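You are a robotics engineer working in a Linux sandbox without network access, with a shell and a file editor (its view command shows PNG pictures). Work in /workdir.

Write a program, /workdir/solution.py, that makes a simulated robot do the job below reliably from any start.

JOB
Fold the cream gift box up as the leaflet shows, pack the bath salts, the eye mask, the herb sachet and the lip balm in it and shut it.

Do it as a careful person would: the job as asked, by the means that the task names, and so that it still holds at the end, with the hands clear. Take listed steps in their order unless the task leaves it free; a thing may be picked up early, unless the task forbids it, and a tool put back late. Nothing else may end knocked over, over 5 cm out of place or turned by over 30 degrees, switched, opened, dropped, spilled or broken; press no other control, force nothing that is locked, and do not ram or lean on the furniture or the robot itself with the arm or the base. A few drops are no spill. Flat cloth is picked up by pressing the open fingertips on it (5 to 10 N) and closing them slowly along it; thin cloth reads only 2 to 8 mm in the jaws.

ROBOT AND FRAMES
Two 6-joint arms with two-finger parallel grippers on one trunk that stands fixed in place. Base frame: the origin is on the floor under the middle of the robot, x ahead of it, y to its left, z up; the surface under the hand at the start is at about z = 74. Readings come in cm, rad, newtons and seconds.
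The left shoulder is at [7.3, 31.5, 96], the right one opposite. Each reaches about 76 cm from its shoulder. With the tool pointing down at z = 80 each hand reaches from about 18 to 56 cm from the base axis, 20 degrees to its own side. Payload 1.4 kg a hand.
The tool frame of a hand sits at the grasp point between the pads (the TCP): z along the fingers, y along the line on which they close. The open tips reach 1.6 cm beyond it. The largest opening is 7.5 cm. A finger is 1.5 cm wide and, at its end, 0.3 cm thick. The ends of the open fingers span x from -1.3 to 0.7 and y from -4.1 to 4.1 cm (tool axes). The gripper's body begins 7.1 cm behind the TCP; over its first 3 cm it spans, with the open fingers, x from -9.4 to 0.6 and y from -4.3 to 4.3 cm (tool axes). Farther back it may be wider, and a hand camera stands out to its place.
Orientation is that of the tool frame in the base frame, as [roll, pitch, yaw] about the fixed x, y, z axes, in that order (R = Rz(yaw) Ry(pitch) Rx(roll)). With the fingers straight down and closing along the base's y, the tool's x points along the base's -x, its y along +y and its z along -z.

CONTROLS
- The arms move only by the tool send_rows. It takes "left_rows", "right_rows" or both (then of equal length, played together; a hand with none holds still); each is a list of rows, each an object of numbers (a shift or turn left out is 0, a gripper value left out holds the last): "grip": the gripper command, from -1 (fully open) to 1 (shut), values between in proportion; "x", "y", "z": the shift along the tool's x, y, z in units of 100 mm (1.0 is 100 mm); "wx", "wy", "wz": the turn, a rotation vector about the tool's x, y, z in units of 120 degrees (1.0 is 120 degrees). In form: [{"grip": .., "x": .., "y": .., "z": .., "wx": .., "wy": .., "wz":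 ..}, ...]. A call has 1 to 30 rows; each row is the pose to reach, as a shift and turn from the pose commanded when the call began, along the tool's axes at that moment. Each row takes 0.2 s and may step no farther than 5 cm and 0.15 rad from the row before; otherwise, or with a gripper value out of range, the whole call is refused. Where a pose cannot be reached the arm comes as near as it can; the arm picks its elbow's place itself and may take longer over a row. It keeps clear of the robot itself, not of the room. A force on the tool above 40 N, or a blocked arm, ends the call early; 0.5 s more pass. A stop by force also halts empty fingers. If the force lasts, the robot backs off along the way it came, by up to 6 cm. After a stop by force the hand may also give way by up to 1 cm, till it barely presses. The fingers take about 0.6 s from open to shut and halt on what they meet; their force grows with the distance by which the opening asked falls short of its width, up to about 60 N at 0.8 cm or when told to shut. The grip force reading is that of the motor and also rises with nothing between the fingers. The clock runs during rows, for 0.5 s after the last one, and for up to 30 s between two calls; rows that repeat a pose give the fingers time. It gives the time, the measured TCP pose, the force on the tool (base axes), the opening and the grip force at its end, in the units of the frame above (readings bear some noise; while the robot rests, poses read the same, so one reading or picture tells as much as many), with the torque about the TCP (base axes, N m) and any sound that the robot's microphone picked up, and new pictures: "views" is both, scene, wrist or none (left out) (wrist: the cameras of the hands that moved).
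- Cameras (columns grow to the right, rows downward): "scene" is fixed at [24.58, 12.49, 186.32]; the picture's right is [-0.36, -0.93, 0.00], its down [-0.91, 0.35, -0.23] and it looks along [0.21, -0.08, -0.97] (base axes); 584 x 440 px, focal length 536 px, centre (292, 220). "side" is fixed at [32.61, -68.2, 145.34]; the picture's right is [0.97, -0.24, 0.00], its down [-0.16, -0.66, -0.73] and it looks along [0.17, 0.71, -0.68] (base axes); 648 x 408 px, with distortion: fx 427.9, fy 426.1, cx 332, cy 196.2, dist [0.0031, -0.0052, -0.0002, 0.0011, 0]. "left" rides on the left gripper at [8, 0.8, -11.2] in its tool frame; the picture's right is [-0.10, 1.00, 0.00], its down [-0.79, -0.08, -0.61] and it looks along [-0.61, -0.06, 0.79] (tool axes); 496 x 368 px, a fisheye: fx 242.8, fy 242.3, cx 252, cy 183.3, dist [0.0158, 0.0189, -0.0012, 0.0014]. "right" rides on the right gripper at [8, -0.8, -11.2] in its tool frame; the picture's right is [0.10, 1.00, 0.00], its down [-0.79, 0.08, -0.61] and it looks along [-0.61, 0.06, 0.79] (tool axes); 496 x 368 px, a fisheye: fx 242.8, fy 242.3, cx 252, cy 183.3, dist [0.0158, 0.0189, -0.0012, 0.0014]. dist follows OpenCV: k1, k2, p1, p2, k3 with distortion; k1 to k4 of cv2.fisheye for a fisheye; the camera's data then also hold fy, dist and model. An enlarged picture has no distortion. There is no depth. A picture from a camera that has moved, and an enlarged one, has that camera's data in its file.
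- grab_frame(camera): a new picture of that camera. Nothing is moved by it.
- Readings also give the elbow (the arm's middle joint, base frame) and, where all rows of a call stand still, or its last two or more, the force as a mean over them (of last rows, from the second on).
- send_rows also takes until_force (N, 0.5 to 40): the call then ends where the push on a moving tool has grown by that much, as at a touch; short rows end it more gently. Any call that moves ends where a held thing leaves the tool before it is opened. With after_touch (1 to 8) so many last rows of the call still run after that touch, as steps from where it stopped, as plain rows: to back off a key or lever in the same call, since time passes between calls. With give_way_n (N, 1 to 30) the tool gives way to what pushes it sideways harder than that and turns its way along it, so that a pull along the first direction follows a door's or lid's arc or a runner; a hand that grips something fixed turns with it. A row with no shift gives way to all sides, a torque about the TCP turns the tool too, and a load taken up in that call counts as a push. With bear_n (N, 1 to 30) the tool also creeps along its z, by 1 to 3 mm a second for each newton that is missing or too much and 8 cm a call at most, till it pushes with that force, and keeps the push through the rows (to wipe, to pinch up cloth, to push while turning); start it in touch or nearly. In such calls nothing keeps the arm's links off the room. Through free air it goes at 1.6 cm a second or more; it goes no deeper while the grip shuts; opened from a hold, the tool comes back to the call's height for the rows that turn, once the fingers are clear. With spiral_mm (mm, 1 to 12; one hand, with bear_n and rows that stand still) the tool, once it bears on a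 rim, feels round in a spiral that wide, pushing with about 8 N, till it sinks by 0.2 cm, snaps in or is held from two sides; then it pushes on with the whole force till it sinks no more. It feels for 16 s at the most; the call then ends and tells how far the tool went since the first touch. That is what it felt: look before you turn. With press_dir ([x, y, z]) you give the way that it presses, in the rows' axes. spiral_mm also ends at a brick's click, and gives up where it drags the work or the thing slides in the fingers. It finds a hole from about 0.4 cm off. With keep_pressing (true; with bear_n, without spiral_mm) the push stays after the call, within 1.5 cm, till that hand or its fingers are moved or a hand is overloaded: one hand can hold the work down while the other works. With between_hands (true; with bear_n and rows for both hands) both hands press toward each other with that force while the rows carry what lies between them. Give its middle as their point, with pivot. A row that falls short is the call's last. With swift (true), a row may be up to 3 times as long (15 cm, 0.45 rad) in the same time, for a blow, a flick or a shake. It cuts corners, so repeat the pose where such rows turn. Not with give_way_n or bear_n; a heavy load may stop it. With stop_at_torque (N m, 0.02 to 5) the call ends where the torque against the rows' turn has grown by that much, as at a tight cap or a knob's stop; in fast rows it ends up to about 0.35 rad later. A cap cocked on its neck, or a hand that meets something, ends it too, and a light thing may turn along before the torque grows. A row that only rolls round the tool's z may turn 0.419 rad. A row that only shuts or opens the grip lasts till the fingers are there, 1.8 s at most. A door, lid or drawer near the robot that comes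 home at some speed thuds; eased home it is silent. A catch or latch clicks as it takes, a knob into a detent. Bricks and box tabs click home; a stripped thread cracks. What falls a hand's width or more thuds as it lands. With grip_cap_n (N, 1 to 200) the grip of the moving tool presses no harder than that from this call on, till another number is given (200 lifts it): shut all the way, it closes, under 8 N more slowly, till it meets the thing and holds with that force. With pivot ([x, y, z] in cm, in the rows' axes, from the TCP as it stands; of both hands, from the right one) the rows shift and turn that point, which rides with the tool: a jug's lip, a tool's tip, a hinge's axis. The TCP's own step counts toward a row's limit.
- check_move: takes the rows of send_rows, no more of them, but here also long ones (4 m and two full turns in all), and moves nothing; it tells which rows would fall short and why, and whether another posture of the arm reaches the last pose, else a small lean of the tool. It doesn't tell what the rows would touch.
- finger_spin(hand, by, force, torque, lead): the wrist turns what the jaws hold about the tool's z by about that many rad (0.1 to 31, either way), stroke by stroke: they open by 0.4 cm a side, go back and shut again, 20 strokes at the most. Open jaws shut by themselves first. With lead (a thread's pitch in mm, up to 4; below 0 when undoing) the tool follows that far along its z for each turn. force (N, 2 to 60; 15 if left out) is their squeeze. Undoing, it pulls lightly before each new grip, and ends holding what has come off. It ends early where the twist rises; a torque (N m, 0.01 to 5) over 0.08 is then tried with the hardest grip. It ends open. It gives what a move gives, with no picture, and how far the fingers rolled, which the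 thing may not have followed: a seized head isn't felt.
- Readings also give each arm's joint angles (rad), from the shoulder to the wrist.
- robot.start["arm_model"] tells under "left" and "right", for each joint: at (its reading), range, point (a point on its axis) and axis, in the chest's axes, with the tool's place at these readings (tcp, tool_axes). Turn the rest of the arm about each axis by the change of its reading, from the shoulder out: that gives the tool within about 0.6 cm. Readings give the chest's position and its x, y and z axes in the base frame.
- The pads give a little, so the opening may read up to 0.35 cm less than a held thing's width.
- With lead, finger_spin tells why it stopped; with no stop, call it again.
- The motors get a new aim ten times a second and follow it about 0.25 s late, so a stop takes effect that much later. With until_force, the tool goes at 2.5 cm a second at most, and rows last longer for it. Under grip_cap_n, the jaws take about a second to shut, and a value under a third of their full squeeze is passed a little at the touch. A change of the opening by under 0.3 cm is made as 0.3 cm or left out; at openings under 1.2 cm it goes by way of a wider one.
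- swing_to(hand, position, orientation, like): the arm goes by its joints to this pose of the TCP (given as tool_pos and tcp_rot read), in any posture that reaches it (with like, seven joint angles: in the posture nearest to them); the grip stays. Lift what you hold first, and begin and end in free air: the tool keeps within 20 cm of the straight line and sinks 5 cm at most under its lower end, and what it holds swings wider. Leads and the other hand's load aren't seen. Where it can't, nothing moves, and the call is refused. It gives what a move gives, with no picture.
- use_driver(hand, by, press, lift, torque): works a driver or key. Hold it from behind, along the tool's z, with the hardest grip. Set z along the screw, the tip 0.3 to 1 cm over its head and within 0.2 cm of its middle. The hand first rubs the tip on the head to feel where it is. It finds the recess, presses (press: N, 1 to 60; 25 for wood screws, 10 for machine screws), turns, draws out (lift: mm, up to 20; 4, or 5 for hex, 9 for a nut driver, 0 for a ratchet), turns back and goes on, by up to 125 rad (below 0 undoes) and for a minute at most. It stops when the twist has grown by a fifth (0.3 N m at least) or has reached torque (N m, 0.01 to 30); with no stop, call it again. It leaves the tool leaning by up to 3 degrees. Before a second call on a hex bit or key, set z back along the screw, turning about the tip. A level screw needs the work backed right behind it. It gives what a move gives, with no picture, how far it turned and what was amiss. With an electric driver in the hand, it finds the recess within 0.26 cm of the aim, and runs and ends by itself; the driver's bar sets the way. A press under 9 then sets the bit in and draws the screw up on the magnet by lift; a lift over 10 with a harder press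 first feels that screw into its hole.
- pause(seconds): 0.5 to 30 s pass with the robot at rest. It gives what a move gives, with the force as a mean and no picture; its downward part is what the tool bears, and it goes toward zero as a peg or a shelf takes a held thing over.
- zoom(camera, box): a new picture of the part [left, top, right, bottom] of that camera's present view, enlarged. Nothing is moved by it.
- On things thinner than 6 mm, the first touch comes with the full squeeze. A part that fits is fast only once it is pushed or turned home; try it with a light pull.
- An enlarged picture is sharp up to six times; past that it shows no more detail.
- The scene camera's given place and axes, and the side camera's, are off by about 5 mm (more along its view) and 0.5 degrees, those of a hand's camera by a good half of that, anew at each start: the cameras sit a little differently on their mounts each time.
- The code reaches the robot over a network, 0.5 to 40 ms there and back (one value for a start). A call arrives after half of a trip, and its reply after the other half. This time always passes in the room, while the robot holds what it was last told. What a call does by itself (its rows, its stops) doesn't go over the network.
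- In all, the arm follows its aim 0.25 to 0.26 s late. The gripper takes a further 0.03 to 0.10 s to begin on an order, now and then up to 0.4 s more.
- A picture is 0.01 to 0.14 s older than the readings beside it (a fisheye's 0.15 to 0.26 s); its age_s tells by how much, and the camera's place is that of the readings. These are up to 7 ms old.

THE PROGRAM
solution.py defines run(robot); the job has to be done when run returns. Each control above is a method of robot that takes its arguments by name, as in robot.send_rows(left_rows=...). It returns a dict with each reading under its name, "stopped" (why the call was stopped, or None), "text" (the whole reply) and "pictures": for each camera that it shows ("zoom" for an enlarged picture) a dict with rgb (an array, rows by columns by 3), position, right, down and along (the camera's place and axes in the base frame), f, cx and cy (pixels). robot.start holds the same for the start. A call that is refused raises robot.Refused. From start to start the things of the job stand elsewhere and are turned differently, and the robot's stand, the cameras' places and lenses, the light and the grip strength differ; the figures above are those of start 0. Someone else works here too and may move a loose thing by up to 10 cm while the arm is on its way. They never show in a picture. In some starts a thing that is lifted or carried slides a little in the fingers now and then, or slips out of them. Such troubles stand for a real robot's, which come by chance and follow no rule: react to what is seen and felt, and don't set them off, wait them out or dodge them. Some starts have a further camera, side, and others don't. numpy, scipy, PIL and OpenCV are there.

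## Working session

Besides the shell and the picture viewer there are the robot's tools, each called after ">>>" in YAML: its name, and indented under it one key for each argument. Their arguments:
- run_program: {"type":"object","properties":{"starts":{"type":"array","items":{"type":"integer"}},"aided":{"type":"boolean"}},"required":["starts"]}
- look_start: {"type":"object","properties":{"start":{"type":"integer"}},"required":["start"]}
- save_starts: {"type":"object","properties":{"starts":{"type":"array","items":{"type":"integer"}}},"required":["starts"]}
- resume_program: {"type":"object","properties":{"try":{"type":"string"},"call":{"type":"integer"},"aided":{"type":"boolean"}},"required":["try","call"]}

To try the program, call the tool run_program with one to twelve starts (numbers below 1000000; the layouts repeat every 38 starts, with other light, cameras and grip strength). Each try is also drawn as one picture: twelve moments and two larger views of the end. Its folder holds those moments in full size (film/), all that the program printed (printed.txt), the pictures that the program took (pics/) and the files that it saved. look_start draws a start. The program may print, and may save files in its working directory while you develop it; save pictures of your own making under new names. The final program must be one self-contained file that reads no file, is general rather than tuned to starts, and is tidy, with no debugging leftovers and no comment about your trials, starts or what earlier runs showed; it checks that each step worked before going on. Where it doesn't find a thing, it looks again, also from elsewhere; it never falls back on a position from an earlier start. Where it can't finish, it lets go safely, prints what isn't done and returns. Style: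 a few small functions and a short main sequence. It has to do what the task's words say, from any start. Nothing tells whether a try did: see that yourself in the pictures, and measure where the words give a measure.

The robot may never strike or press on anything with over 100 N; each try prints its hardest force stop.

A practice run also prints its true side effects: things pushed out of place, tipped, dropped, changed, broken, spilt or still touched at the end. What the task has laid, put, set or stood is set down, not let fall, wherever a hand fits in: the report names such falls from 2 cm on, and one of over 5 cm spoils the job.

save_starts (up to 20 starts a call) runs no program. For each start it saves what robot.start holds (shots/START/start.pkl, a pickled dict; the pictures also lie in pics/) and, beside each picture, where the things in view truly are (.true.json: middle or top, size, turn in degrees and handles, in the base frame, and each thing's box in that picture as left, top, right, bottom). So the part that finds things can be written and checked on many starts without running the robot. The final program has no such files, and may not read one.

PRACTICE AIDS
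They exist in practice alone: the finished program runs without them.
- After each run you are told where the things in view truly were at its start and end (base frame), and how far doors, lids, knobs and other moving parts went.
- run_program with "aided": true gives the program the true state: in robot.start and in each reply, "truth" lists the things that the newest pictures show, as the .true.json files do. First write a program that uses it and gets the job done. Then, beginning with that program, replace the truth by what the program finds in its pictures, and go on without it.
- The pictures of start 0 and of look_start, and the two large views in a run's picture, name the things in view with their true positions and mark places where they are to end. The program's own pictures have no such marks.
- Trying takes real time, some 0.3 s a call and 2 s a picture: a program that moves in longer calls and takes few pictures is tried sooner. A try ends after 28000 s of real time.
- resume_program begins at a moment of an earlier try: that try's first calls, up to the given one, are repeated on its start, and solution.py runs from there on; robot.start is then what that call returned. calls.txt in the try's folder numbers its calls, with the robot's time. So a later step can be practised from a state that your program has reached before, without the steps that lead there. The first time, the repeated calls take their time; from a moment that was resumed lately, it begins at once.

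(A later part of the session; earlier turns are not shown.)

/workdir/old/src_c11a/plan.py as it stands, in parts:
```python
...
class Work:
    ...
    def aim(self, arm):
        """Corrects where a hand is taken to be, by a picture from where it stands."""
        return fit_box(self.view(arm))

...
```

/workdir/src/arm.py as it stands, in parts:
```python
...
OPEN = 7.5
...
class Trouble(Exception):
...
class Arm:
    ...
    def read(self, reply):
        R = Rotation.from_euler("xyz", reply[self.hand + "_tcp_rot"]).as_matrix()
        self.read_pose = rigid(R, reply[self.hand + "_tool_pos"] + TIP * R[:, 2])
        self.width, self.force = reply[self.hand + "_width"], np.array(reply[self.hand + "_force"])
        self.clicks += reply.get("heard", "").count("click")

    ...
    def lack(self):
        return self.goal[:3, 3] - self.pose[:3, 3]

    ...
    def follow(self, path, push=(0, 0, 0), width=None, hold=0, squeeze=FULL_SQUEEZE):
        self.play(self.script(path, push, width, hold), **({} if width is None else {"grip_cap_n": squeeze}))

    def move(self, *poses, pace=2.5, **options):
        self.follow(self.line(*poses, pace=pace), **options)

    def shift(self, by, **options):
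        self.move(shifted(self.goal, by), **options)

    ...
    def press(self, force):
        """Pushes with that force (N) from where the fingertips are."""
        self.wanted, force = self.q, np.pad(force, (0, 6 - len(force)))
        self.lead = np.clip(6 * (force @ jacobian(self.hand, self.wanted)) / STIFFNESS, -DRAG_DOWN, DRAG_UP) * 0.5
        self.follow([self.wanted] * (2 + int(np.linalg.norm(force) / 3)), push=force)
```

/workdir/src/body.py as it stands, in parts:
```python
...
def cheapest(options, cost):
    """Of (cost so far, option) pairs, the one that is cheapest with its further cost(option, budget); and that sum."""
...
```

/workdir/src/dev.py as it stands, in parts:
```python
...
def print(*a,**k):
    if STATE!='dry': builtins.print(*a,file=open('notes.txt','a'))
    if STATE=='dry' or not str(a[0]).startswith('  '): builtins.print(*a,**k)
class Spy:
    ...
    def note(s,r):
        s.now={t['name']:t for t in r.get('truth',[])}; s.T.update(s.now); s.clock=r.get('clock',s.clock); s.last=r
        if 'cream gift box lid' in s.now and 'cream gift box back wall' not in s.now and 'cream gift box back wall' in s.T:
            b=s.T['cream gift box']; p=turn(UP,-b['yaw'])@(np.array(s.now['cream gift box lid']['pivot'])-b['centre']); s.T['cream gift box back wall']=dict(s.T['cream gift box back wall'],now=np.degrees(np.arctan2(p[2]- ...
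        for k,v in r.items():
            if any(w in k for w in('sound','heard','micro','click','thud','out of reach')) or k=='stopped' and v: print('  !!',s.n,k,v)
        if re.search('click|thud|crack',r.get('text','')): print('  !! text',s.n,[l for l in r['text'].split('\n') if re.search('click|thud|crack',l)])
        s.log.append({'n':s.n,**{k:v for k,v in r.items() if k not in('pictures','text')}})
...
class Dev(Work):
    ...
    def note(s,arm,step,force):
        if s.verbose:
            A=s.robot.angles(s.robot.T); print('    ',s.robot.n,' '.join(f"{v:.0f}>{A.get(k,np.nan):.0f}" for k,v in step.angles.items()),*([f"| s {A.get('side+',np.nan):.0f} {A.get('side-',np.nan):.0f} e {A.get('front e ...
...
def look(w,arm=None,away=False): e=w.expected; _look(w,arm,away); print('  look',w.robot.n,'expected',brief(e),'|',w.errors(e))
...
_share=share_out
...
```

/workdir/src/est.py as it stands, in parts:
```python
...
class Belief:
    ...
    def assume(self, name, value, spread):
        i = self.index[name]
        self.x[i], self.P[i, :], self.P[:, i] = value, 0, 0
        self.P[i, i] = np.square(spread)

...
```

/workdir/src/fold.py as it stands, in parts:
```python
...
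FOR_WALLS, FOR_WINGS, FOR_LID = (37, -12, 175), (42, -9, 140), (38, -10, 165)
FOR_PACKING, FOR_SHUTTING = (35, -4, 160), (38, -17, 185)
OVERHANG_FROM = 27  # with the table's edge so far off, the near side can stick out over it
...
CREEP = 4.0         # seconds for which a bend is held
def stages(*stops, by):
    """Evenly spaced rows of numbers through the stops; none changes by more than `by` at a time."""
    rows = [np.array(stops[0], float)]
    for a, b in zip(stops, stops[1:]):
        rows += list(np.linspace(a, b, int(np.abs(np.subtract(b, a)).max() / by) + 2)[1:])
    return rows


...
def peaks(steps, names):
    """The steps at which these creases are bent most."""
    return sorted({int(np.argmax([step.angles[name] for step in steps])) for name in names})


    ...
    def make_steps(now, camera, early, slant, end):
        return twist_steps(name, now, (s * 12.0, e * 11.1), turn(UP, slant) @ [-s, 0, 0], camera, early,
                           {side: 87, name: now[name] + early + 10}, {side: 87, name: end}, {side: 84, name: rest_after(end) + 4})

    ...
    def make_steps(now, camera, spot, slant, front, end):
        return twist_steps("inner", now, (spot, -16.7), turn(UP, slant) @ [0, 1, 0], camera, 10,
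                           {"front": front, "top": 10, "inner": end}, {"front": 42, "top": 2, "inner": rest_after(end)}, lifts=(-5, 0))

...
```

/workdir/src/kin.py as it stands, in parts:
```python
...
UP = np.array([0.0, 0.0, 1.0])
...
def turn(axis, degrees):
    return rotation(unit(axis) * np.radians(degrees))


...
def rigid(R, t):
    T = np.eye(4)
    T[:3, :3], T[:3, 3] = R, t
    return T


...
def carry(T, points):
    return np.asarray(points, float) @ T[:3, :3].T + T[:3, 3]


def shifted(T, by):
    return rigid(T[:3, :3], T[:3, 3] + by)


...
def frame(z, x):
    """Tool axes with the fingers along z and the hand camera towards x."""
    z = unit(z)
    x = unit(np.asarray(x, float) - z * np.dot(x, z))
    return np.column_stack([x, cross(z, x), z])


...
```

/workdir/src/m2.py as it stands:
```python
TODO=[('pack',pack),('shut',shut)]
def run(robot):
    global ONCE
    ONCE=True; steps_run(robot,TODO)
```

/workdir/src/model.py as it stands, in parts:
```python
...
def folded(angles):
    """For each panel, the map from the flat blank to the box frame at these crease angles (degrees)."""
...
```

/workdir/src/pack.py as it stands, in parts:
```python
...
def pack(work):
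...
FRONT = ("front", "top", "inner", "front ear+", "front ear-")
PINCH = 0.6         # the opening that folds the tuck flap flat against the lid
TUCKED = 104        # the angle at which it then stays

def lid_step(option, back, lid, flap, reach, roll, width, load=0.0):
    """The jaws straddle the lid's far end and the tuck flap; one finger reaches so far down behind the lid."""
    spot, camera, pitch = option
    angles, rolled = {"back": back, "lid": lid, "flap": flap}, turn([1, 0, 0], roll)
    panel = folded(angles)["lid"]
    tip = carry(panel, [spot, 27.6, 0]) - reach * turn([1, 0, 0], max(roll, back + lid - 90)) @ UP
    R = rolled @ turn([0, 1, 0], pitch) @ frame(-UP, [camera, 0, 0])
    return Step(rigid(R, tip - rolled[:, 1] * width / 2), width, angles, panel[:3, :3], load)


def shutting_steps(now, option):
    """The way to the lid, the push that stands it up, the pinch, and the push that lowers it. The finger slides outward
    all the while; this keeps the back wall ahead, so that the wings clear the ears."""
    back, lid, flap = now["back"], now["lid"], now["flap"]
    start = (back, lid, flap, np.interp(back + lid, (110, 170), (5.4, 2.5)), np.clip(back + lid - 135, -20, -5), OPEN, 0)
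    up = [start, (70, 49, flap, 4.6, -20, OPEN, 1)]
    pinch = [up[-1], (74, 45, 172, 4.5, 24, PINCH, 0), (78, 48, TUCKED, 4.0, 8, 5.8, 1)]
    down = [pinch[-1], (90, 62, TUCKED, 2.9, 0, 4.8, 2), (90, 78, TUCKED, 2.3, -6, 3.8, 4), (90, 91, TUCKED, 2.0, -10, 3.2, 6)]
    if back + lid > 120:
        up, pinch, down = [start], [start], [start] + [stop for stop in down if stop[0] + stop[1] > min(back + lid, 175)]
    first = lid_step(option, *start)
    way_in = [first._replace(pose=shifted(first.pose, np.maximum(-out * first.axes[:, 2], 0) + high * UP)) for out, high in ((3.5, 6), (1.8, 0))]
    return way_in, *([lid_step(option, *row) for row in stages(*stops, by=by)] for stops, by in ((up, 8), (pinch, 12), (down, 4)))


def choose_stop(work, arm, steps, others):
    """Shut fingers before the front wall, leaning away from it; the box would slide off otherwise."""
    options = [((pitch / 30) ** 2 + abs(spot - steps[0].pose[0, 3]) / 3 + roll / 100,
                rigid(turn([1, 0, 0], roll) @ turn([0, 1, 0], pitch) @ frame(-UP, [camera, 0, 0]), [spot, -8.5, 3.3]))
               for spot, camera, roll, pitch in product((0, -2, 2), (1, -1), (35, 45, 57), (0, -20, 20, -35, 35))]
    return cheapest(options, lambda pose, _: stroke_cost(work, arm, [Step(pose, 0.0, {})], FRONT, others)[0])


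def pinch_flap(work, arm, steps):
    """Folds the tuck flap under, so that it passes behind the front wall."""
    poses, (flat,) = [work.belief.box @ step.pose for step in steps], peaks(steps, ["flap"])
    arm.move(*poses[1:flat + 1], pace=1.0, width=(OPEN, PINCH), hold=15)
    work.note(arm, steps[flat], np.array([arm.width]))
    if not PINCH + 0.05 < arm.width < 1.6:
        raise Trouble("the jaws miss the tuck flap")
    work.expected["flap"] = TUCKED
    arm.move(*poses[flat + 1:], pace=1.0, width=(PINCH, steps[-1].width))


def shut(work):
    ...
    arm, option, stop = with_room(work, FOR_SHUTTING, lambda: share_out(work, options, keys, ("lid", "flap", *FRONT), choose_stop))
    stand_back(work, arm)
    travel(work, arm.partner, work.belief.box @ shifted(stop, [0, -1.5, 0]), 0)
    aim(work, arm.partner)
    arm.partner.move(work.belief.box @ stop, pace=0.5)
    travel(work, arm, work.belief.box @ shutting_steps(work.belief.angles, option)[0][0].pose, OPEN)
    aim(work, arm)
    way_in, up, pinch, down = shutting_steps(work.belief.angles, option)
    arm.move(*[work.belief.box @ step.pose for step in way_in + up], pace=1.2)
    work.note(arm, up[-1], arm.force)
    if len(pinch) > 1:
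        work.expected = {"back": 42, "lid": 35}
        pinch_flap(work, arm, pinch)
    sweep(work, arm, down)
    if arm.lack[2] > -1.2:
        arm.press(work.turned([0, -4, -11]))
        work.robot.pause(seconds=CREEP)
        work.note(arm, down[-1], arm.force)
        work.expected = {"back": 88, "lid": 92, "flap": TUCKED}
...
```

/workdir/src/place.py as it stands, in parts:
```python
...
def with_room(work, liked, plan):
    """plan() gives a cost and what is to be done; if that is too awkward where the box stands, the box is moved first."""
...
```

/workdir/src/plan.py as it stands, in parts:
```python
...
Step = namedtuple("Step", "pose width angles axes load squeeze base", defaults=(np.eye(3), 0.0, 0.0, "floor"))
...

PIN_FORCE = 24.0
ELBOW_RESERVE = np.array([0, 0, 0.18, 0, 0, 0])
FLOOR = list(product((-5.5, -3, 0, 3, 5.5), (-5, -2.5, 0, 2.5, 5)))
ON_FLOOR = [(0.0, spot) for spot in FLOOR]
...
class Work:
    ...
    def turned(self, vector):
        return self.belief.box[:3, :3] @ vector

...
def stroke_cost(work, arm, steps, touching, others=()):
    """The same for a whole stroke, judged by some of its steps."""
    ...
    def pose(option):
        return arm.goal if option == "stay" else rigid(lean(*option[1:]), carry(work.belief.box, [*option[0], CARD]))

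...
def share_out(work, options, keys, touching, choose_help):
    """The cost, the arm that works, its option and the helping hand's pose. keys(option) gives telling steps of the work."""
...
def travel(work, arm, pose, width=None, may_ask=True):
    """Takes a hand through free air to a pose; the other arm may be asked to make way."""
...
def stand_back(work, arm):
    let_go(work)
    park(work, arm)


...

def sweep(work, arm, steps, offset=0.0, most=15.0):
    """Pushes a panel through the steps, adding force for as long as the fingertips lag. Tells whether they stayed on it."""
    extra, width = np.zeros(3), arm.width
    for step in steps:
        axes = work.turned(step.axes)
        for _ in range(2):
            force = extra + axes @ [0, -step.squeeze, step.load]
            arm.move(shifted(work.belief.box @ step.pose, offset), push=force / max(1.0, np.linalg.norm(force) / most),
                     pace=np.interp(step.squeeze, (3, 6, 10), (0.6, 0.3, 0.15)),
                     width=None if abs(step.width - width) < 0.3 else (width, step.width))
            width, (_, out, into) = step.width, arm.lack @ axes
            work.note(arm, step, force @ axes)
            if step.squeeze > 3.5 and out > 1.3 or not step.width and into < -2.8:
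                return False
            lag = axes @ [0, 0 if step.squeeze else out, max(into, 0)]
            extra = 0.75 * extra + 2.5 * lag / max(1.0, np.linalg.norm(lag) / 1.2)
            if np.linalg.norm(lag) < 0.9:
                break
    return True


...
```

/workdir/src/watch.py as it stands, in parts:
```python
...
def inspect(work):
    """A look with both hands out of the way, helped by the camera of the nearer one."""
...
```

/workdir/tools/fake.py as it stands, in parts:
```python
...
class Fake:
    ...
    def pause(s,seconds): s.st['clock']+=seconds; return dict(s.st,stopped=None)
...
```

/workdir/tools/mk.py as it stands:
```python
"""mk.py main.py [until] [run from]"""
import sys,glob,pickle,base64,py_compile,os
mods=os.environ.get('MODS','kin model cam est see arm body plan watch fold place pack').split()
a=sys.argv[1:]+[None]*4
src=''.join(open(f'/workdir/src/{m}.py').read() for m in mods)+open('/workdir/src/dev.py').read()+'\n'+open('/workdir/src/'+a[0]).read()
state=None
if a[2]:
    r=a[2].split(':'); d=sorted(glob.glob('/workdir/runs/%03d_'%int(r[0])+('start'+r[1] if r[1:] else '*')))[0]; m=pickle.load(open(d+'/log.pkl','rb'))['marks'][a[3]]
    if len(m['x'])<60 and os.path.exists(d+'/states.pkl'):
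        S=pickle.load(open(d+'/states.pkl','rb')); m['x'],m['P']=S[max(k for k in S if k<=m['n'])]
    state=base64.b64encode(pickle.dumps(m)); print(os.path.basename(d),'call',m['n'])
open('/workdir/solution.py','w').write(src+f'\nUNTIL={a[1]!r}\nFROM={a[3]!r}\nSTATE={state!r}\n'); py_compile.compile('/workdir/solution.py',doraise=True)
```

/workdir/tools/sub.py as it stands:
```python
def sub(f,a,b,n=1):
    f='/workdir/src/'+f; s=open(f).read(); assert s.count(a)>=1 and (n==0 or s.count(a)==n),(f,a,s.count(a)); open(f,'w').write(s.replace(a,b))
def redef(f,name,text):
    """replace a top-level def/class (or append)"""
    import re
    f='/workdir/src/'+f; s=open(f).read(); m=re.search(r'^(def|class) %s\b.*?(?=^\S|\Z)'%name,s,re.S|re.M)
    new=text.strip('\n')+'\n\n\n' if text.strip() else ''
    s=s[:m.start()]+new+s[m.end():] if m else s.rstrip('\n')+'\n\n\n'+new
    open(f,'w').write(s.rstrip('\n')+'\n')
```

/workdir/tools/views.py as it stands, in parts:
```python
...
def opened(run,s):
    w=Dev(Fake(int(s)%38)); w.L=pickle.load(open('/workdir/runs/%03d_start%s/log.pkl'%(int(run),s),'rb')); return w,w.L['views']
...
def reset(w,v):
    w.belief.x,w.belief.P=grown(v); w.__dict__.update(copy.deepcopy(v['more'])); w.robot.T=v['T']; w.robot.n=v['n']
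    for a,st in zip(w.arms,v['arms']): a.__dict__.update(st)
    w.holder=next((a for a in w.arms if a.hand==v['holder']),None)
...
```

>>> resume_program:
  try: "084_start49"
  call: 653
  aided: true

```text
start 49: the program ran to its end; ended at 1167 s after 10 calls; force stops 0; side effects: gift box front is still touched; gift box lid is still touched; gift box flap is still touched; picture: runs/087_start49/film.png
truly, at the start (base frame, cm): cream gift box middle [33.0, -10.9, 74.1], turned 165.0 degrees; bath salts middle [34.1, 39.1, 76.2], turned -174.0 degrees; cream gift box inside top [33.0, -11.1, 74.3], turned 165.0 degrees; eye mask middle [34.0, 31.5, 76.1], turned -179.0 degrees; herb sachet middle [34.8, 16.3, 76.1], turned 180.0 degrees; lip balm middle [34.8, 23.9, 76.2], turned -173.0 degrees; cream gift box right front ear middle [25.1, 2.1, 74.1], turned to -0.0 degrees (shut 90.0, open 0.0); cream gift box front wall middle [35.8, -0.9, 74.1], turned to -0.0 degrees (shut 90.0, open 0.0); cream gift box wall top middle [36.5, 1.8, 74.1], turned to -0.0 degrees (shut 90.0, open 0.0); cream gift box inner wall middle [37.2, 4.4, 74.1], turned to 0.0 degrees (shut 90.0, open 0.0); cream gift box right side middle [22.3, -8.0, 74.1], turned to -0.0 degrees (shut 90.0, open 0.0); gift board middle [34.6, 27.7, 74.6], turned -177.0 degrees; cream gift box left front ear middle [46.5, -3.7, 74.1], turned to -0.0 degrees (shut 90.0, open 0.0); cream gift box right back ear middle [19.6, -18.0, 74.1], turned to 0.0 degrees (shut 90.0, open 0.0); cream gift box left side middle [43.8, -13.9, 74.1], turned to 0.0 degrees (shut 90.0, open 0.0); cream gift box back wall middle [30.3, -21.0, 74.1], turned to -0.0 degrees (shut 90.0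, open 0.0)
truly, at the end (base frame, cm): cream gift box middle [37.2, -9.3, 74.1], turned -180.0 degrees; bath salts middle [33.4, -12.6, 75.3], turned -180.0 degrees; cream gift box inside top [37.2, -9.4, 74.3], turned -180.0 degrees; eye mask middle [33.2, -6.6, 75.2], turned -180.0 degrees; herb sachet middle [40.2, -12.8, 75.2], turned 180.0 degrees; lip balm middle [41.0, -6.5, 75.3], turned 180.0 degrees; cream gift box lid flap middle [37.2, -13.5, 89.2], turned to 172.0 degrees (shut 90.0, open 0.0); cream gift box wall top middle [37.2, -1.7, 79.1], turned to 80.7 degrees (shut 90.0, open 0.0); cream gift box front wall middle [37.2, -1.3, 76.6], turned to 89.5 degrees (shut 90.0, open 0.0); cream gift box inner wall middle [37.2, -2.0, 76.7], turned to 98.3 degrees (shut 90.0, open 0.0); cream gift box lid middle [37.2, -16.4, 84.6], turned to 64.5 degrees (shut 90.0, open 0.0); cream gift box right front ear middle [31.4, -1.7, 76.7], turned to 89.6 degrees (shut 90.0, open 0.0); cream gift box right lid wing middle [28.9, -14.6, 84.0], turned to 88.1 degrees (shut 90.0, open 0.0); cream gift box left lid wing middle [45.5, -14.5, 84.0], turned to 88.5 degrees (shut 90.0, open 0.0); cream gift box left side middle [45.9, -9.2, 76.6], turned to 88.6 degrees (shut 90.0, open 0.0); cream gift box right side middle [28.5, -9.3, 76.6], turned to 88.7 degrees (shut 90.0, open 0.0)
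truly, parts that move: cream gift box right front ear turns from 90 (shut) to 0 (open) degrees: -0 at the start, -0 to 89.6 on the way, 89.6 at the end; cream gift box front wall turns from 90 (shut) to 0 (open) degrees: -0 at the start, -0 to 89.5 on the way, 89.5 at the end; cream gift box wall top turns from 90 (shut) to 0 (open) degrees: -0 at the start, -0 to 80.7 on the way, 80.7 at the end; cream gift box inner wall turns from 90 (shut) to 0 (open) degrees: 0 at the start, 0 to 98.3 on the way, 98.3 at the end; cream gift box right side turns from 90 (shut) to 0 (open) degrees: -0 at the start, -0 to 88.7 on the way, 88.7 at the end; cream gift box left front ear turns from 90 (shut) to 0 (open) degrees: -0 at the start, -0 to -0 on the way, -0 at the end; cream gift box right back ear turns from 90 (shut) to 0 (open) degrees: 0 at the start, 0 to 86.7 on the way, 86.7 at the end; cream gift box left side turns from 90 (shut) to 0 (open) degrees: 0 at the start, 0 to 88.7 on the way, 88.6 at the end
TROUBLE the jaws miss the tuck flap
== trouble 663 t=1167
```

```bash
cd /workdir && grep -v locate runs/087_start49/notes.txt | cut -c1-160
```

```text
  plan 1.5 at [ 37.22 -10.03 179.73] right (0, 1, 0) pin [ 0.  -8.5] [-0.   -0.84  0.54] [1. 0. 0.] 0.9s
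     661 70>57 49>61 78>78 [-0.05  1.66 14.83] lack [ 0.05 -0.41  0.19] F [-0.8 -1.  -0.2]
     663 74>55 45>64 172>172 [ 0.07  4.44 14.22] lack [-0.07 -0.31 -0.41] F [0.6]
TROUBLE the jaws miss the tuck flap
== trouble 663 t=1167
  == real 34 cpu 2 [ 37.21 -10.03 179.83] off 0.0 -0.7 -0.2 b=16(55) flap=78(172) lid=32(64) | fE+=90 f=90 top=81 inner=98 s+=89 fE-=90 bE+=87 s-=89 b=55 flap=1
```

```bash
cd /workdir && python3 - <<'E'
exec(open('/workdir/tools/sub.py').read())
sub('pack.py','PINCH = 0.6 ','PINCH = 0.2 ')
sub('pack.py','PINCH + 0.05 < arm.width','0.35 < arm.width')
sub('pack.py','''for step in way_in + up], pace=1.2)
    work.note(arm, up[-1], arm.force)
''','''for step in way_in], pace=1.2)
    sweep(work, arm, up)
''')
sub('pack.py','(up, 8)','(up, 4)')
E
python3 tools/mk.py m2.py shut 84:49 pack
```

```text
084_start49 call 653
```

>>> resume_program:
  try: "084_start49"
  call: 653
  aided: true

```text
start 49: the program ran to its end; ended at 1201 s after 50 calls; force stops 1, the hardest at 40 N; side effects: gift box front is still touched; gift box lid is still touched; gift box flap is still touched; picture: runs/088_start49/film.png
truly, at the start (base frame, cm): cream gift box middle [33.0, -10.9, 74.1], turned 165.0 degrees; bath salts middle [34.1, 39.1, 76.2], turned -174.0 degrees; cream gift box inside top [33.0, -11.1, 74.3], turned 165.0 degrees; eye mask middle [34.0, 31.5, 76.1], turned -179.0 degrees; herb sachet middle [34.8, 16.3, 76.1], turned 180.0 degrees; lip balm middle [34.8, 23.9, 76.2], turned -173.0 degrees; cream gift box right front ear middle [25.1, 2.1, 74.1], turned to -0.0 degrees (shut 90.0, open 0.0); cream gift box front wall middle [35.8, -0.9, 74.1], turned to -0.0 degrees (shut 90.0, open 0.0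); cream gift box wall top middle [36.5, 1.8, 74.1], turned to -0.0 degrees (shut 90.0, open 0.0); cream gift box inner wall middle [37.2, 4.4, 74.1], turned to 0.0 degrees (shut 90.0, open 0.0); cream gift box right side middle [22.3, -8.0, 74.1], turned to -0.0 degrees (shut 90.0, open 0.0); gift board middle [34.6, 27.7, 74.6], turned -177.0 degrees; cream gift box left front ear middle [46.5, -3.7, 74.1], turned to -0.0 degrees (shut 90.0, open 0.0); cream gift box right back ear middle [19.6, -18.0, 74.1], turned to 0.0 degrees (shut 90.0, open 0.0); cream gift box left side middle [43.8, -13.9, 74.1], turned to 0.0 degrees (shut 90.0, open 0.0); cream gift box back wall middle [30.3, -21.0, 74.1], turned to -0.0 degrees (shut 90.0, open 0.0)
truly, at the end (base frame, cm): cream gift box middle [36.8, -8.6, 74.1], turned 177.0 degrees; bath salts middle [32.6, -9.9, 75.3], turned 175.0 degrees; cream gift box inside top [36.7, -8.8, 74.3], turned 177.0 degrees; eye mask middle [33.0, -5.5, 75.2], turned 175.0 degrees; herb sachet middle [39.8, -10.2, 75.2], turned -173.0 degrees; lip balm middle [40.8, -6.1, 75.3], turned 177.0 degrees; cream gift box front wall middle [37.2, -0.7, 76.6], turned to 89.5 degrees (shut 90.0, open 0.0); cream gift box wall top middle [37.2, -1.0, 79.1], turned to 80.6 degrees (shut 90.0, open 0.0); cream gift box inner wall middle [37.2, -1.4, 76.7], turned to 98.4 degrees (shut 90.0, open 0.0); cream gift box lid flap middle [36.7, -9.0, 89.5], turned to 108.4 degrees (shut 90.0, open 0.0); cream gift box lid middle [36.4, -14.3, 84.9], turned to 55.1 degrees (shut 90.0, open 0.0); cream gift box right lid wing middle [28.3, -12.1, 84.1], turned to 89.4 degrees (shut 90.0, open 0.0); cream gift box left lid wing middle [44.7, -13.0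, 84.1], turned to 89.4 degrees (shut 90.0, open 0.0); cream gift box left side middle [45.3, -9.1, 76.6], turned to 91.6 degrees (shut 90.0, open 0.0); cream gift box back wall middle [36.2, -17.4, 76.4], turned to 68.0 degrees (shut 90.0, open 0.0); cream gift box right back ear middle [30.5, -15.9, 76.5], turned to 88.9 degrees (shut 90.0, open 0.0)
truly, parts that move: cream gift box right front ear turns from 90 (shut) to 0 (open) degrees: -0 at the start, -0 to 90.8 on the way, 89.6 at the end; cream gift box front wall turns from 90 (shut) to 0 (open) degrees: -0 at the start, -0 to 90.5 on the way, 89.5 at the end; cream gift box wall top turns from 90 (shut) to 0 (open) degrees: -0 at the start, -0 to 80.7 on the way, 80.6 at the end; cream gift box inner wall turns from 90 (shut) to 0 (open) degrees: 0 at the start, 0 to 98.4 on the way, 98.4 at the end; cream gift box right side turns from 90 (shut) to 0 (open) degrees: -0 at the start, -0 to 91.6 on the way, 91.6 at the end; cream gift box left front ear turns from 90 (shut) to 0 (open) degrees: -0 at the start, -0 to -0 on the way, -0 at the end; cream gift box right back ear turns from 90 (shut) to 0 (open) degrees: 0 at the start, 0 to 88.9 on the way, 88.9 at the end; cream gift box left side turns from 90 (shut) to 0 (open) degrees: 0 at the start, 0 to 91.7 on the way, 91.6 at the end
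TROUBLE a move was stopped: stopped in row 2 (right hand): the force on the tool passed its limit at 40 N (the readings are from after the stop); the commanded pose is now the measured one
== trouble 703 t=1201
```

```bash
cd /workdir && grep -v locate runs/088_start49/notes.txt | cut -c1-160
```

```text
  plan 1.4 at [ 37.22 -10.03 179.73] right (0, 1, 12) pin [ 0.  -8.5] [-0.   -0.84  0.54] [1. 0. 0.] 0.8s
     662 16>16 32>32 78>79 [ 0.01 17.43  8.66] lack [-0.01 -0.17 -0.08] F [0. 0. 0.]
     663 20>20 33>33 78>78 [-0.05 16.14 10.03] lack [ 0.05  0.04 -0.24] F [ 0.  -0.4  0.3]
     664 24>23 35>35 78>78 [ 0.   14.87 11.18] lack [-0.    0.13 -0.27] F [ 0.  -0.7  0.4]
     665 27>26 36>37 78>78 [ 0.07 13.6  12.03] lack [-0.07  0.14 -0.12] F [-0.  -0.9  0.5]
     666 31>27 37>42 78>78 [ 0.12 12.41 12.91] lack [-0.12  0.   -0.11] F [ 0.  -0.8  0.5]
     667 35>30 38>44 78>78 [ 0.14 11.25 13.55] lack [-0.14  0.06 -0.07] F [ 0.  -0.8  0.6]
     668 39>35 39>44 78>78 [ 0.15 10.27 14.17] lack [-0.15  0.03 -0.15] F [ 0.  -0.7  0.7]
     669 43>37 41>44 78>78 [ 0.17  9.31 14.65] lack [-0.17 -0.08 -0.17] F [-0.  -0.9  0.8]
     670 47>40 42>48 78>78 [ 0.27  8.19 14.92] lack [-0.27 -0.05 -0.08] F [-0.  -1.1  1. ]
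     671 51>45 43>48 78>78 [ 0.23  6.99 15.38] lack [-0.23  0.03 -0.26] F [ 0.  -1.   1.2]
     672 55>44 44>54 78>78 [ 0.21  6.01 14.98] lack [-0.21 -0.14  0.32] F [ 0.  -1.3  1.3]
     673 58>48 45>55 78>78 [ 0.17  4.72 15.13] lack [-0.17 -0.01  0.24] F [ 0.  -0.1  1.4]
     674 62>54 47>56 78>78 [ 0.16  3.36 15.28] lack [-0.16  0.19  0.08] F [0.  0.5 1.3]
     675 66>57 48>58 78>78 [ 0.07  2.2  15.19] lack [-0.07  0.2   0.05] F [-0.   0.5  1.2]
     676 70>58 49>61 78>78 [ 0.09  1.26 14.92] lack [-0.09 -0.    0.11] F [0.  0.3 1.2]
     678 74>55 45>64 172>172 [ 0.05  4.43 14.23] lack [-0.05 -0.12 -0.34] F [0.7]
     680 78>60 48>63 104>100 [ 0.12  1.13 13.68] lack [-0.12 -1.29 -0.32] F [-0. -0.  1.]
     681 78>61 48>62 104>100 [ 0.17  0.88 13.66] lack [-0.17 -1.04 -0.3 ] F [0.  1.1 3.8]
     682 81>62 52>62 104>100 [ 0.34  0.06 13.66] lack [-0.34 -1.51 -0.7 ] F [-0.   2.3  5.7]
     683 81>62 52>62 104>100 [ 0.42 -0.09 13.64] lack [-0.42 -1.35 -0.68] F [0.  2.6 7.4]
     684 84>64 55>61 104>100 [ 0.56 -0.36 13.57] lack [-0.56 -2.32 -1.18] F [0.  3.6 8.6]
     685 84>65 55>61 104>100 [ 0.56 -0.49 13.59] lack [-0.56 -2.19 -1.19] F [0.  3.8 9.6]
     686 87>66 58>60 104>100 [ 0.62 -0.69 13.56] lack [-0.62 -3.16 -1.9 ] F [-0.   4.9 10.2]
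     687 87>66 58>60 104>100 [ 0.61 -0.79 13.57] lack [-0.61 -3.05 -1.91] F [-0.   4.9 10.8]
     688 90>67 62>59 104>100 [ 0.61 -0.96 13.58] lack [-0.61 -3.96 -2.82] F [-0.   5.9 10.9]
     689 90>68 62>59 104>100 [ 0.62 -1.07 13.58] lack [-0.62 -3.85 -2.81] F [-0.   5.8 11.4]
     690 90>68 65>59 104>100 [ 0.59 -1.09 13.6 ] lack [-0.59 -4.13 -3.33] F [-0.   6.2 11.8]
     691 90>68 65>59 104>100 [ 0.55 -1.16 13.6 ] lack [-0.55 -4.07 -3.33] F [ 0.   6.  12.1]
     692 90>70 68>58 104>100 [ 0.57 -1.28 13.62] lack [-0.57 -4.23 -3.87] F [ 0.   6.3 12.5]
     693 90>70 68>58 104>100 [ 0.55 -1.32 13.57] lack [-0.55 -4.19 -3.82] F [ 0.   6.1 12.7]
     694 90>71 72>58 104>100 [ 0.61 -1.43 13.21] lack [-0.61 -4.33 -4.02] F [-0.   6.4 13. ]
     695 90>72 72>58 104>100 [ 0.58 -1.55 13.14] lack [-0.58 -4.21 -3.95] F [-0.   6.3 13.2]
     696 90>73 75>58 104>100 [ 0.63 -1.71 13.03] lack [-0.63 -4.27 -4.43] F [ 0.   6.7 13.4]
     697 90>74 75>57 104>100 [ 0.62 -1.78 12.87] lack [-0.62 -4.2  -4.26] F [ 0.   6.5 13.6]
     698 90>75 78>57 104>108 [ 0.67 -1.07 11.73] lack [-0.67 -5.1  -3.74] F [ 0.   6.9 13.7]
     699 90>76 78>57 104>108 [ 0.66 -1.19 11.71] lack [-0.66 -4.97 -3.72] F [ 0.   7.1 13.5]
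     700 90>76 81>57 104>108 [ 0.77 -1.2  11.61] lack [-0.77 -5.1  -4.28] F [-0.   7.9 13.5]
     701 90>77 81>57 104>109 [ 0.69 -1.29 11.57] lack [-0.69 -5.   -4.24] F [ 0.   7.9 13.5]
  !! 702 stopped stopped in row 2 (right hand): the force on the tool passed its limit at 40 N (the readings are from after the stop); the commanded pose is now
TROUBLE a move was stopped: stopped in row 2 (right hand): the force on the tool passed its limit at 40 N (the readings are from after the stop); the commanded 
== trouble 703 t=1201
  == real 108 cpu 3 [ 37.26 -10.03 179.86] off 0.5 -1.4 2.9 b=16(68) flap=78(108) lid=32(55) | fE+=90 f=90 top=81 inner=98 s+=92 fE-=90 bE+=87 s-=92 b=68 flap=1
```

```bash
cd /workdir && export OMP_NUM_THREADS=1 OPENBLAS_NUM_THREADS=1 && python3 - <<'E'
s=open('/workdir/src/pack.py').read()
s=s[:s.index('def lid_step')]+'''def lid_step(option, back, lid, flap, reach, roll, width, load=0.0):
    """A finger lies behind the lid and reaches so far down from its end. Open jaws straddle that end and the tuck flap."""
    spot, camera, pitch = option
    angles, rolled = {"back": back, "lid": lid, "flap": flap}, turn([1, 0, 0], roll)
    panel = folded(angles)["lid"]
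    tip = carry(panel, [spot, 27.6, 0 if width else -0.2]) - reach * turn([1, 0, 0], max(roll, back + lid - 90)) @ UP
    R = rolled @ turn([0, 1, 0], pitch) @ frame(-UP, [camera, 0, 0])
    return Step(rigid(R, tip - rolled[:, 1] * width / 2), width, angles, panel[:3, :3], load)


def pinching_steps(now, option):
    """The jaws close aslant, so that the flap's edge need not slide on the pad."""
    stops = [(now["back"], now["lid"], now["flap"], 5.2, -20, OPEN), (59, 60, now["flap"], 4.6, -20, OPEN),
             (56, 58, 172, 4.2, 24, PINCH), (36, 42, TUCKED, 4.2, -12, OPEN), (25, 34, TUCKED, 4.2, -20, OPEN)]
    steps = [lid_step(option, *row) for row in stages(*stops, by=10)]
    return [step._replace(pose=shifted(step.pose, by)) for step, by in ((steps[0], [0, 3.8, 6]), (steps[0], [0, 1.6, 0]),
                                                                        *product(steps, [0]), (steps[-1], [0, 3.8, 6]))]


def closing_steps(now, option):
    """Shut fingers push close to the hinge first: the wings clear the ears only once the back wall is upright."""
    total = now["back"] + now["lid"]
    stops = [(now["back"], now["lid"], 12.0, min(total - 117, -25), 0)]
    stops += [stop for stop in ((58, 40, 12.0, -32, 4), (91, 46, 12.0, -25, 6), (91, 65, 11.0, -25, 6), (90, 80, 8.0, -20, 5), (90, 91, 5.0, -20, 6))
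              if stop[0] + stop[1] > min(total, 175)]
    steps = [lid_step(option, back, lid, TUCKED, reach, roll, 0.0, load) for back, lid, reach, roll, load in stages(*stops, by=4)]
    return [steps[0]._replace(pose=shifted(steps[0].pose, steps[0].axes @ [0, 2, -2])), *steps]


def choose_stop(work, arm, steps, others):
    """Shut fingers before the front wall, leaning away from it; the box would slide off otherwise."""
    options = [((pitch / 30) ** 2 + abs(spot - steps[0].pose[0, 3]) / 3 + roll / 100,
                rigid(turn([1, 0, 0], roll) @ turn([0, 1, 0], pitch) @ frame(-UP, [camera, 0, 0]), [spot, -8.1, 3.3]))
               for spot, camera, roll, pitch in product((0, -2, 2), (1, -1), (35, 45, 57), (0, -20, 20, -35, 35))]
    return cheapest(options, lambda pose, _: stroke_cost(work, arm, [Step(pose, 0.0, {})], FRONT, others)[0])


def go_to_lid(work, make_steps):
    """One hand backs the box and the other comes to the first of the steps. Returns that arm and the steps."""
    def keys(option):
        steps = make_steps(work.belief.angles, option)
        return steps[::-3] + steps[:2]

    options = [((pitch / 25) ** 2 + abs(spot) / 5, (spot, camera, pitch)) for spot, camera, pitch in product((0, -2, 2), (1, -1), (0, 12, -12, 24, -24))]
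    arm, option, stop = with_room(work, FOR_SHUTTING, lambda: share_out(work, options, keys, ("back", "lid", "flap"), choose_stop))
    stand_back(work, arm)
    travel(work, arm.partner, work.belief.box @ shifted(stop, [0, -1.8, 0]), 0)
    aim(work, arm.partner)
    arm.partner.move(work.belief.box @ stop, pace=0.4)
    first = make_steps(work.belief.angles, option)[0]
    travel(work, arm, work.belief.box @ first.pose, first.width)
    aim(work, arm)
    return arm, make_steps(work.belief.angles, option)


def pinch_flap(work):
    """Folds the tuck flap under, so that it passes behind the front wall."""
    arm, steps = go_to_lid(work, pinching_steps)
    poses, (flat,) = [work.belief.box @ step.pose for step in steps], peaks(steps, ["flap"])
    wide = next(k for k, step in enumerate(steps) if step.width < OPEN)
    work.expected = {"back": 25, "lid": 34}
    arm.move(*poses[:wide], pace=1.0)
    arm.move(*poses[wide:flat + 1], pace=1.0, width=(OPEN, PINCH), hold=15)
    work.note(arm, steps[flat], np.array([arm.width]))
    pinched = 0.35 < arm.width < 1.4
    arm.move(*poses[flat + 1:-3], pace=1.0, width=(PINCH, OPEN))
    arm.move(*poses[-3:], pace=1.2)
    look(work, arm)
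    if not pinched:
        raise Trouble("the jaws miss the tuck flap")
    work.belief.assume("flap", TUCKED, 0.2)


def shut(work):
    if work.belief.angles["flap"] < 95:
        pinch_flap(work)
    arm, steps = go_to_lid(work, closing_steps)
    work.expected = {"back": 48, "lid": 40}
    if sweep(work, arm, steps, stuck=2.5) and arm.lack[2] > -1.2:
        arm.press(work.turned([0, -3, -12]))
        work.robot.pause(seconds=CREEP)
        work.note(arm, steps[-1], arm.force)
        work.expected = {"back": 88, "lid": 92}
    arm.follow([arm.q] * 3)
    arm.shift(work.turned([0, 8, 7]), pace=1.0)
    inspect(work)
    if work.belief.angles["back"] + work.belief.angles["lid"] < 172:
        raise Trouble("the lid doesn't stay shut")
'''
open('/workdir/src/pack.py','w').write(s)
exec(open('/workdir/tools/sub.py').read())
sub('plan.py','def sweep(work, arm, steps, offset=0.0, most=15.0):','def sweep(work, arm, steps, offset=0.0, stuck=np.inf):')
sub('plan.py','np.linalg.norm(force) / most)','np.linalg.norm(force) / MOST_PUSH)')
sub('plan.py','PIN_FORCE = 24.0\n','PIN_FORCE = 24.0\nMOST_PUSH = 15.0\n')
sub('plan.py','and into < -2.8:','and into < -2.8 or into > stuck:')
sub('plan.py','Tells whether they stayed on it.','Tells whether they stayed on it\n    and never lagged by as much as counts for stuck.')
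E
cat > /tmp/d1.py <<'E'
exec(open('/workdir/tools/views.py').read())
from multiprocessing import Pool
w,V=opened(84,'49'); reset(w,w.L['marks']['pack'])
options = [((pitch / 25) ** 2 + abs(spot) / 5, (spot, camera, pitch)) for spot, camera, pitch in product((0, -2, 2), (1, -1), (0, 12, -12, 24, -24))]
w.things=w.things[:0]; w.edge=10
def row(a):
    yaw,x=a; r=[]
    for y in range(-24,9,4):
        w.belief.assume('box',[x,y,74,np.radians(yaw)],1); t=''
        for f,now in ((pinching_steps,dict(back=16,lid=28,flap=78)),(closing_steps,dict(back=25,lid=34))):
            def keys(o): s=f(now,o); return s[::-3]+s[:2]
            c,a,*_=_share(w, options, keys, ("back","lid", "flap"), choose_stop); t+='%4.1f%s'%(c,a.hand[0]) if c<12 else '  -  '
        r.append(t)
    return f'{yaw} {x} '+'|'.join(r)
for r in Pool(2).map(row,list(product((165,180,195),(33,38,43)))): print(r)
E
time python3 /tmp/d1.py
```

```text
165 33  0.4r10.5r| 0.4r10.4r| 0.4r10.4r| 0.4r10.4r| 0.4r10.4r| 0.6r10.4r| 0.7r10.4r| 1.2r10.4r| 2.2r10.4r
165 38  0.6r 1.5r| 0.4r 1.3r| 0.4r 1.1r| 0.4r 1.0r| 0.6r 1.0r| 0.6r 1.0r| 0.9r 1.0r| 1.4r 1.0r|  -   1.0r
165 43  0.9r 1.1r| 0.8r 1.1r| 0.9r 0.9r| 0.7r 0.8r| 0.6r 0.6r| 0.9r 0.6r| 1.3r 0.6r| 1.9r 0.6r|  -   0.6r
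180 33  0.6r 0.7r| 0.4r 0.7r| 0.4r 0.7r| 0.4r 0.7r| 0.4r 0.7r| 0.5r 0.7r| 0.6r 0.7r| 0.7r 0.7r| 1.3r 0.7r
180 38  0.6r 0.9r| 0.6r 0.6r| 0.4r 0.6r| 0.4r 0.6r| 0.5r 0.6r| 0.6r 0.6r| 0.6r 0.6r| 1.1r 0.6r| 1.3r 0.6r
180 43  0.7r 1.6r| 0.6r 0.6r| 0.6r 0.6r| 0.6r 0.6r| 0.6r 0.6r| 0.6r 0.6r| 0.9r 0.6r| 1.3r 0.6r| 1.8r 0.6r
195 33  0.7r 2.3r| 0.6r 1.9r| 0.6r 0.7r| 0.6r 0.7r| 0.5r 0.8r| 0.5r 0.8r| 0.7r 0.8r| 0.7r 0.8r| 0.8r 0.8r
195 38  1.1r  -  | 0.7r 1.5r| 0.6r 1.4r| 0.6r 0.7r| 0.6r 0.6r| 0.6r 0.6r| 0.6r 0.6r| 0.6r 0.6r| 1.3r 0.6r
195 43  1.3r  -  | 1.3r 1.9r| 0.9r 1.5r| 0.6r 1.4r| 0.6r 0.6r| 0.6r 0.6r| 0.6r 0.6r| 1.1r 0.6r| 1.4r 0.6r
real	0m39.113s
user	1m12.894s
sys	0m0.159s
```

```bash
cd /workdir && sed -i 's/(38, -17, 185)/(38, -10, 180)/' src/fold.py && python3 tools/mk.py m2.py shut 84:49 pack
```

```text
084_start49 call 653
```

>>> resume_program:
  try: "084_start49"
  call: 653
  aided: true

```text
start 49: the program ran to its end; ended at 1257 s after 72 calls; force stops 0; side effects: none; picture: runs/089_start49/film.png
truly, at the start (base frame, cm): cream gift box middle [33.0, -10.9, 74.1], turned 165.0 degrees; bath salts middle [34.1, 39.1, 76.2], turned -174.0 degrees; cream gift box inside top [33.0, -11.1, 74.3], turned 165.0 degrees; eye mask middle [34.0, 31.5, 76.1], turned -179.0 degrees; herb sachet middle [34.8, 16.3, 76.1], turned 180.0 degrees; lip balm middle [34.8, 23.9, 76.2], turned -173.0 degrees; cream gift box right front ear middle [25.1, 2.1, 74.1], turned to -0.0 degrees (shut 90.0, open 0.0); cream gift box front wall middle [35.8, -0.9, 74.1], turned to -0.0 degrees (shut 90.0, open 0.0); cream gift box wall top middle [36.5, 1.8, 74.1], turned to -0.0 degrees (shut 90.0, open 0.0); cream gift box inner wall middle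 [37.2, 4.4, 74.1], turned to 0.0 degrees (shut 90.0, open 0.0); cream gift box right side middle [22.3, -8.0, 74.1], turned to -0.0 degrees (shut 90.0, open 0.0); gift board middle [34.6, 27.7, 74.6], turned -177.0 degrees; cream gift box left front ear middle [46.5, -3.7, 74.1], turned to -0.0 degrees (shut 90.0, open 0.0); cream gift box right back ear middle [19.6, -18.0, 74.1], turned to 0.0 degrees (shut 90.0, open 0.0); cream gift box left side middle [43.8, -13.9, 74.1], turned to 0.0 degrees (shut 90.0, open 0.0); cream gift box back wall middle [30.3, -21.0, 74.1], turned to -0.0 degrees (shut 90.0, open 0.0)
truly, at the end (base frame, cm): cream gift box middle [37.2, -9.4, 74.1], turned -180.0 degrees; bath salts middle [33.4, -12.7, 75.3], turned -180.0 degrees; cream gift box inside top [37.2, -9.5, 74.3], turned -180.0 degrees; eye mask middle [33.3, -6.7, 75.2], turned -180.0 degrees; herb sachet middle [40.3, -12.9, 75.2], turned -180.0 degrees; lip balm middle [41.1, -6.7, 75.3], turned 180.0 degrees; gift board middle [34.6, 27.7, 74.6], turned -177.0 degrees; cream gift box right lid wing middle [29.0, -15.9, 84.7], turned to 88.1 degrees (shut 90.0, open 0.0); cream gift box lid middle [37.3, -17.7, 85.0], turned to 57.1 degrees (shut 90.0, open 0.0); cream gift box lid flap middle [37.3, -13.4, 91.0], turned to 99.8 degrees (shut 90.0, open 0.0); cream gift box right back ear middle [31.3, -17.1, 76.6], turned to 86.9 degrees (shut 90.0, open 0.0); cream gift box back wall middle [37.3, -18.8, 76.1], turned to 52.9 degrees (shut 90.0, open 0.0); cream gift box left lid wing middle [45.5, -15.8, 84.7], turned to 88.5 degrees (shut 90.0, open 0.0); cream gift box left back ear middle [43.2, -17.1, 76.6], turned to 86.9 degrees (shut 90.0, open 0.0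); cream gift box right side middle [28.6, -9.4, 76.6], turned to 89.5 degrees (shut 90.0, open 0.0); cream gift box left side middle [45.9, -9.3, 76.6], turned to 89.5 degrees (shut 90.0, open 0.0)
truly, parts that move: cream gift box right front ear turns from 90 (shut) to 0 (open) degrees: -0 at the start, -0 to 89.6 on the way, 89.6 at the end; cream gift box front wall turns from 90 (shut) to 0 (open) degrees: -0 at the start, -0 to 89.5 on the way, 89.5 at the end; cream gift box wall top turns from 90 (shut) to 0 (open) degrees: -0 at the start, -0 to 80.7 on the way, 80.7 at the end; cream gift box inner wall turns from 90 (shut) to 0 (open) degrees: 0 at the start, 0 to 98.3 on the way, 98.3 at the end; cream gift box right side turns from 90 (shut) to 0 (open) degrees: -0 at the start, -0 to 89.5 on the way, 89.5 at the end; cream gift box left front ear turns from 90 (shut) to 0 (open) degrees: -0 at the start, -0 to -0 on the way, -0 at the end; cream gift box right back ear turns from 90 (shut) to 0 (open) degrees: 0 at the start, 0 to 90.1 on the way, 86.9 at the end; cream gift box left side turns from 90 (shut) to 0 (open) degrees: 0 at the start, 0 to 89.5 on the way, 89.5 at the end
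TROUBLE the lid doesn't stay shut
== trouble 725 t=1257
```

```bash
cd /workdir && grep -v locate runs/089_start49/notes.txt | cut -c1-130
```

```text
  plan 0.4 at [ 37.22 -10.03 179.73] right (0, 1, 0) pin [ 0.  -8.1] [-0.   -0.57  0.82] [1. 0. 0.] 0.4s
     664 56>57 58>58 172>172 [ 0.01  5.96 13.81] lack [-0.01  0.43  0.09] F [0.8]
  look 668 expected b=25 lid=34 | off -0.1 -0.3 0.0 b=14(19) flap=78(100) lid=38(32)
  plan 0.6 at [ 37.12  -9.92 180.04] right (0, 1, 12) pin [ 0.  -8.1] [-0.   -0.57  0.82] [1. 0. 0.] 0.5s
     677 15>19 37>32 104>100 [ 0.02 17.45  3.68] lack [-0.02  0.01  0.02] F [0. 0. 0.]
     678 15>19 37>32 104>100 [ 0.03 14.7   3.32] lack [-0.03 -0.05  0.04] F [-0.   0.1  0. ]
     679 19>20 37>32 104>100 [ 0.   14.35  3.96] lack [-0.    0.06 -0.14] F [-0.   0.1  0.5]
     680 23>24 38>32 104>100 [-0.01 13.99  4.39] lack [ 0.01  0.13 -0.12] F [ 0.  -0.1  0.9]
     681 26>27 38>34 104>100 [-0.   13.69  4.8 ] lack [ 0.    0.13 -0.1 ] F [-0.  -0.2  1.2]
     682 30>30 38>37 104>100 [-0.02 13.33  5.2 ] lack [ 0.02  0.15 -0.1 ] F [ 0.  -0.2  1.6]
     683 34>35 38>37 104>100 [-0.02 12.85  5.68] lack [ 0.02  0.26 -0.2 ] F [ 0.  -0.3  1.9]
     684 38>39 39>38 104>100 [-0.05 12.36  6.05] lack [ 0.05  0.36 -0.22] F [-0.  -0.5  2.3]
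     685 42>43 39>39 104>100 [ 0.04 11.92  6.32] lack [-0.04  0.39 -0.18] F [-0.  -0.7  2.7]
     686 46>46 39>43 104>100 [ 0.08 11.36  6.57] lack [-0.08  0.51 -0.14] F [-0.  -0.8  3.1]
     687 50>51 39>43 104>100 [ 0.1  10.8   6.91] lack [-0.1   0.62 -0.21] F [ 0.  -0.8  3.5]
     688 54>53 40>46 104>100 [ 0.25 10.4   6.97] lack [-0.25  0.56 -0.04] F [ 0.  -1.1  3.9]
     689 58>58 40>48 104>100 [0.7  9.77 7.15] lack [-0.7   0.7  -0.03] F [ 0.  -1.   4.2]
     690 62>60 41>50 104>100 [0.71 9.31 7.23] lack [-0.71  0.67  0.03] F [-0.  -1.1  4.5]
     691 65>64 41>51 104>100 [0.75 8.83 7.23] lack [-0.75  0.66  0.15] F [ 0.  -1.1  4.7]
     692 69>68 42>51 104>100 [0.66 8.35 7.32] lack [-0.66  0.64  0.13] F [ 0.  -0.9  4.9]
     693 73>71 43>51 104>100 [0.43 7.91 7.44] lack [-0.43  0.58  0.06] F [ 0.  -0.9  5.2]
     694 76>74 43>51 104>100 [0.42 7.47 7.44] lack [-0.42  0.52  0.06] F [ 0.  -1.2  5.4]
     695 80>77 44>52 104>100 [0.4  7.03 7.41] lack [-0.4   0.46  0.07] F [ 0.  -1.4  5.7]
     696 84>80 45>54 104>100 [0.42 6.56 7.31] lack [-0.42  0.43  0.12] F [ 0.  -1.5  5.9]
     697 87>84 45>54 104>100 [0.44 6.12 7.2 ] lack [-0.44  0.38  0.14] F [ 0.  -1.5  6.2]
     698 91>87 46>60 104>100 [0.42 5.51 6.83] lack [-0.42  0.52  0.38] F [ 0.  -1.5  6.4]
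     699 91>90 50>60 104>100 [0.43 5.22 6.68] lack [-0.43  0.51  0.53] F [-0.  -1.4  6.4]
     700 91>90 54>62 104>100 [0.44 5.07 6.62] lack [-0.44  0.36  0.56] F [ 0.  -1.2  6.4]
     701 91>90 57>64 104>100 [0.43 5.01 6.53] lack [-0.43  0.11  0.59] F [-0.  -0.8  6.3]
     702 91>90 61>67 104>100 [0.44 4.94 6.41] lack [-0.44 -0.13  0.62] F [-0.  -0.   6.3]
     703 91>90 65>71 104>100 [0.48 4.87 6.23] lack [-0.48 -0.36  0.68] F [-0.   1.   6.1]
     704 91>90 69>74 104>100 [0.57 3.75 6.39] lack [-0.57 -0.04  0.58] F [-0.   2.3  5.7]
     705 90>90 72>78 104>100 [0.67 2.85 6.31] lack [-0.67  0.06  0.63] F [0.  2.3 5.3]
     706 90>90 76>81 104>100 [0.67 2.2  6.16] lack [-0.67 -0.1   0.64] F [-0.  2.  5.]
     707 90>90 80>84 104>100 [0.69 1.5  5.95] lack [-0.69 -0.22  0.62] F [0.  2.1 4.7]
     708 90>90 84>88 104>100 [0.61 0.22 5.62] lack [-0.61 -0.01  0.64] F [0.  2.4 4.9]
     709 90>90 87>92 104>100 [ 0.51 -0.41  5.08] lack [-0.51 -0.44  0.73] F [-0.   2.   5.2]
     710 90>90 91>92 104>100 [ 0.36 -1.21  5.03] lack [-0.36 -0.67  0.2 ] F [-0.   2.6  5.5]
     712 90>90 91>92 104>100 [ 0.27 -1.19  5.05] lack [ 0.09 -0.02 -0.02] F [ 0.8 -2.2 13. ]
  look 725 expected b=88 lid=92 | off 0.0 -0.4 0.2 fE+=84(90) fE-=84(90) b=56(53) flap=104(100) lid=55(57) bE-=81(87)
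TROUBLE the lid doesn't stay shut
== trouble 725 t=1257
  == real 181 cpu 20 [ 37.22  -9.79 180.19] off 0.0 -0.4 0.2 fE+=84(90) fE-=84(90) flap=104(100) bE-=81(87) | fE+=90 f=90 top=81 i
```

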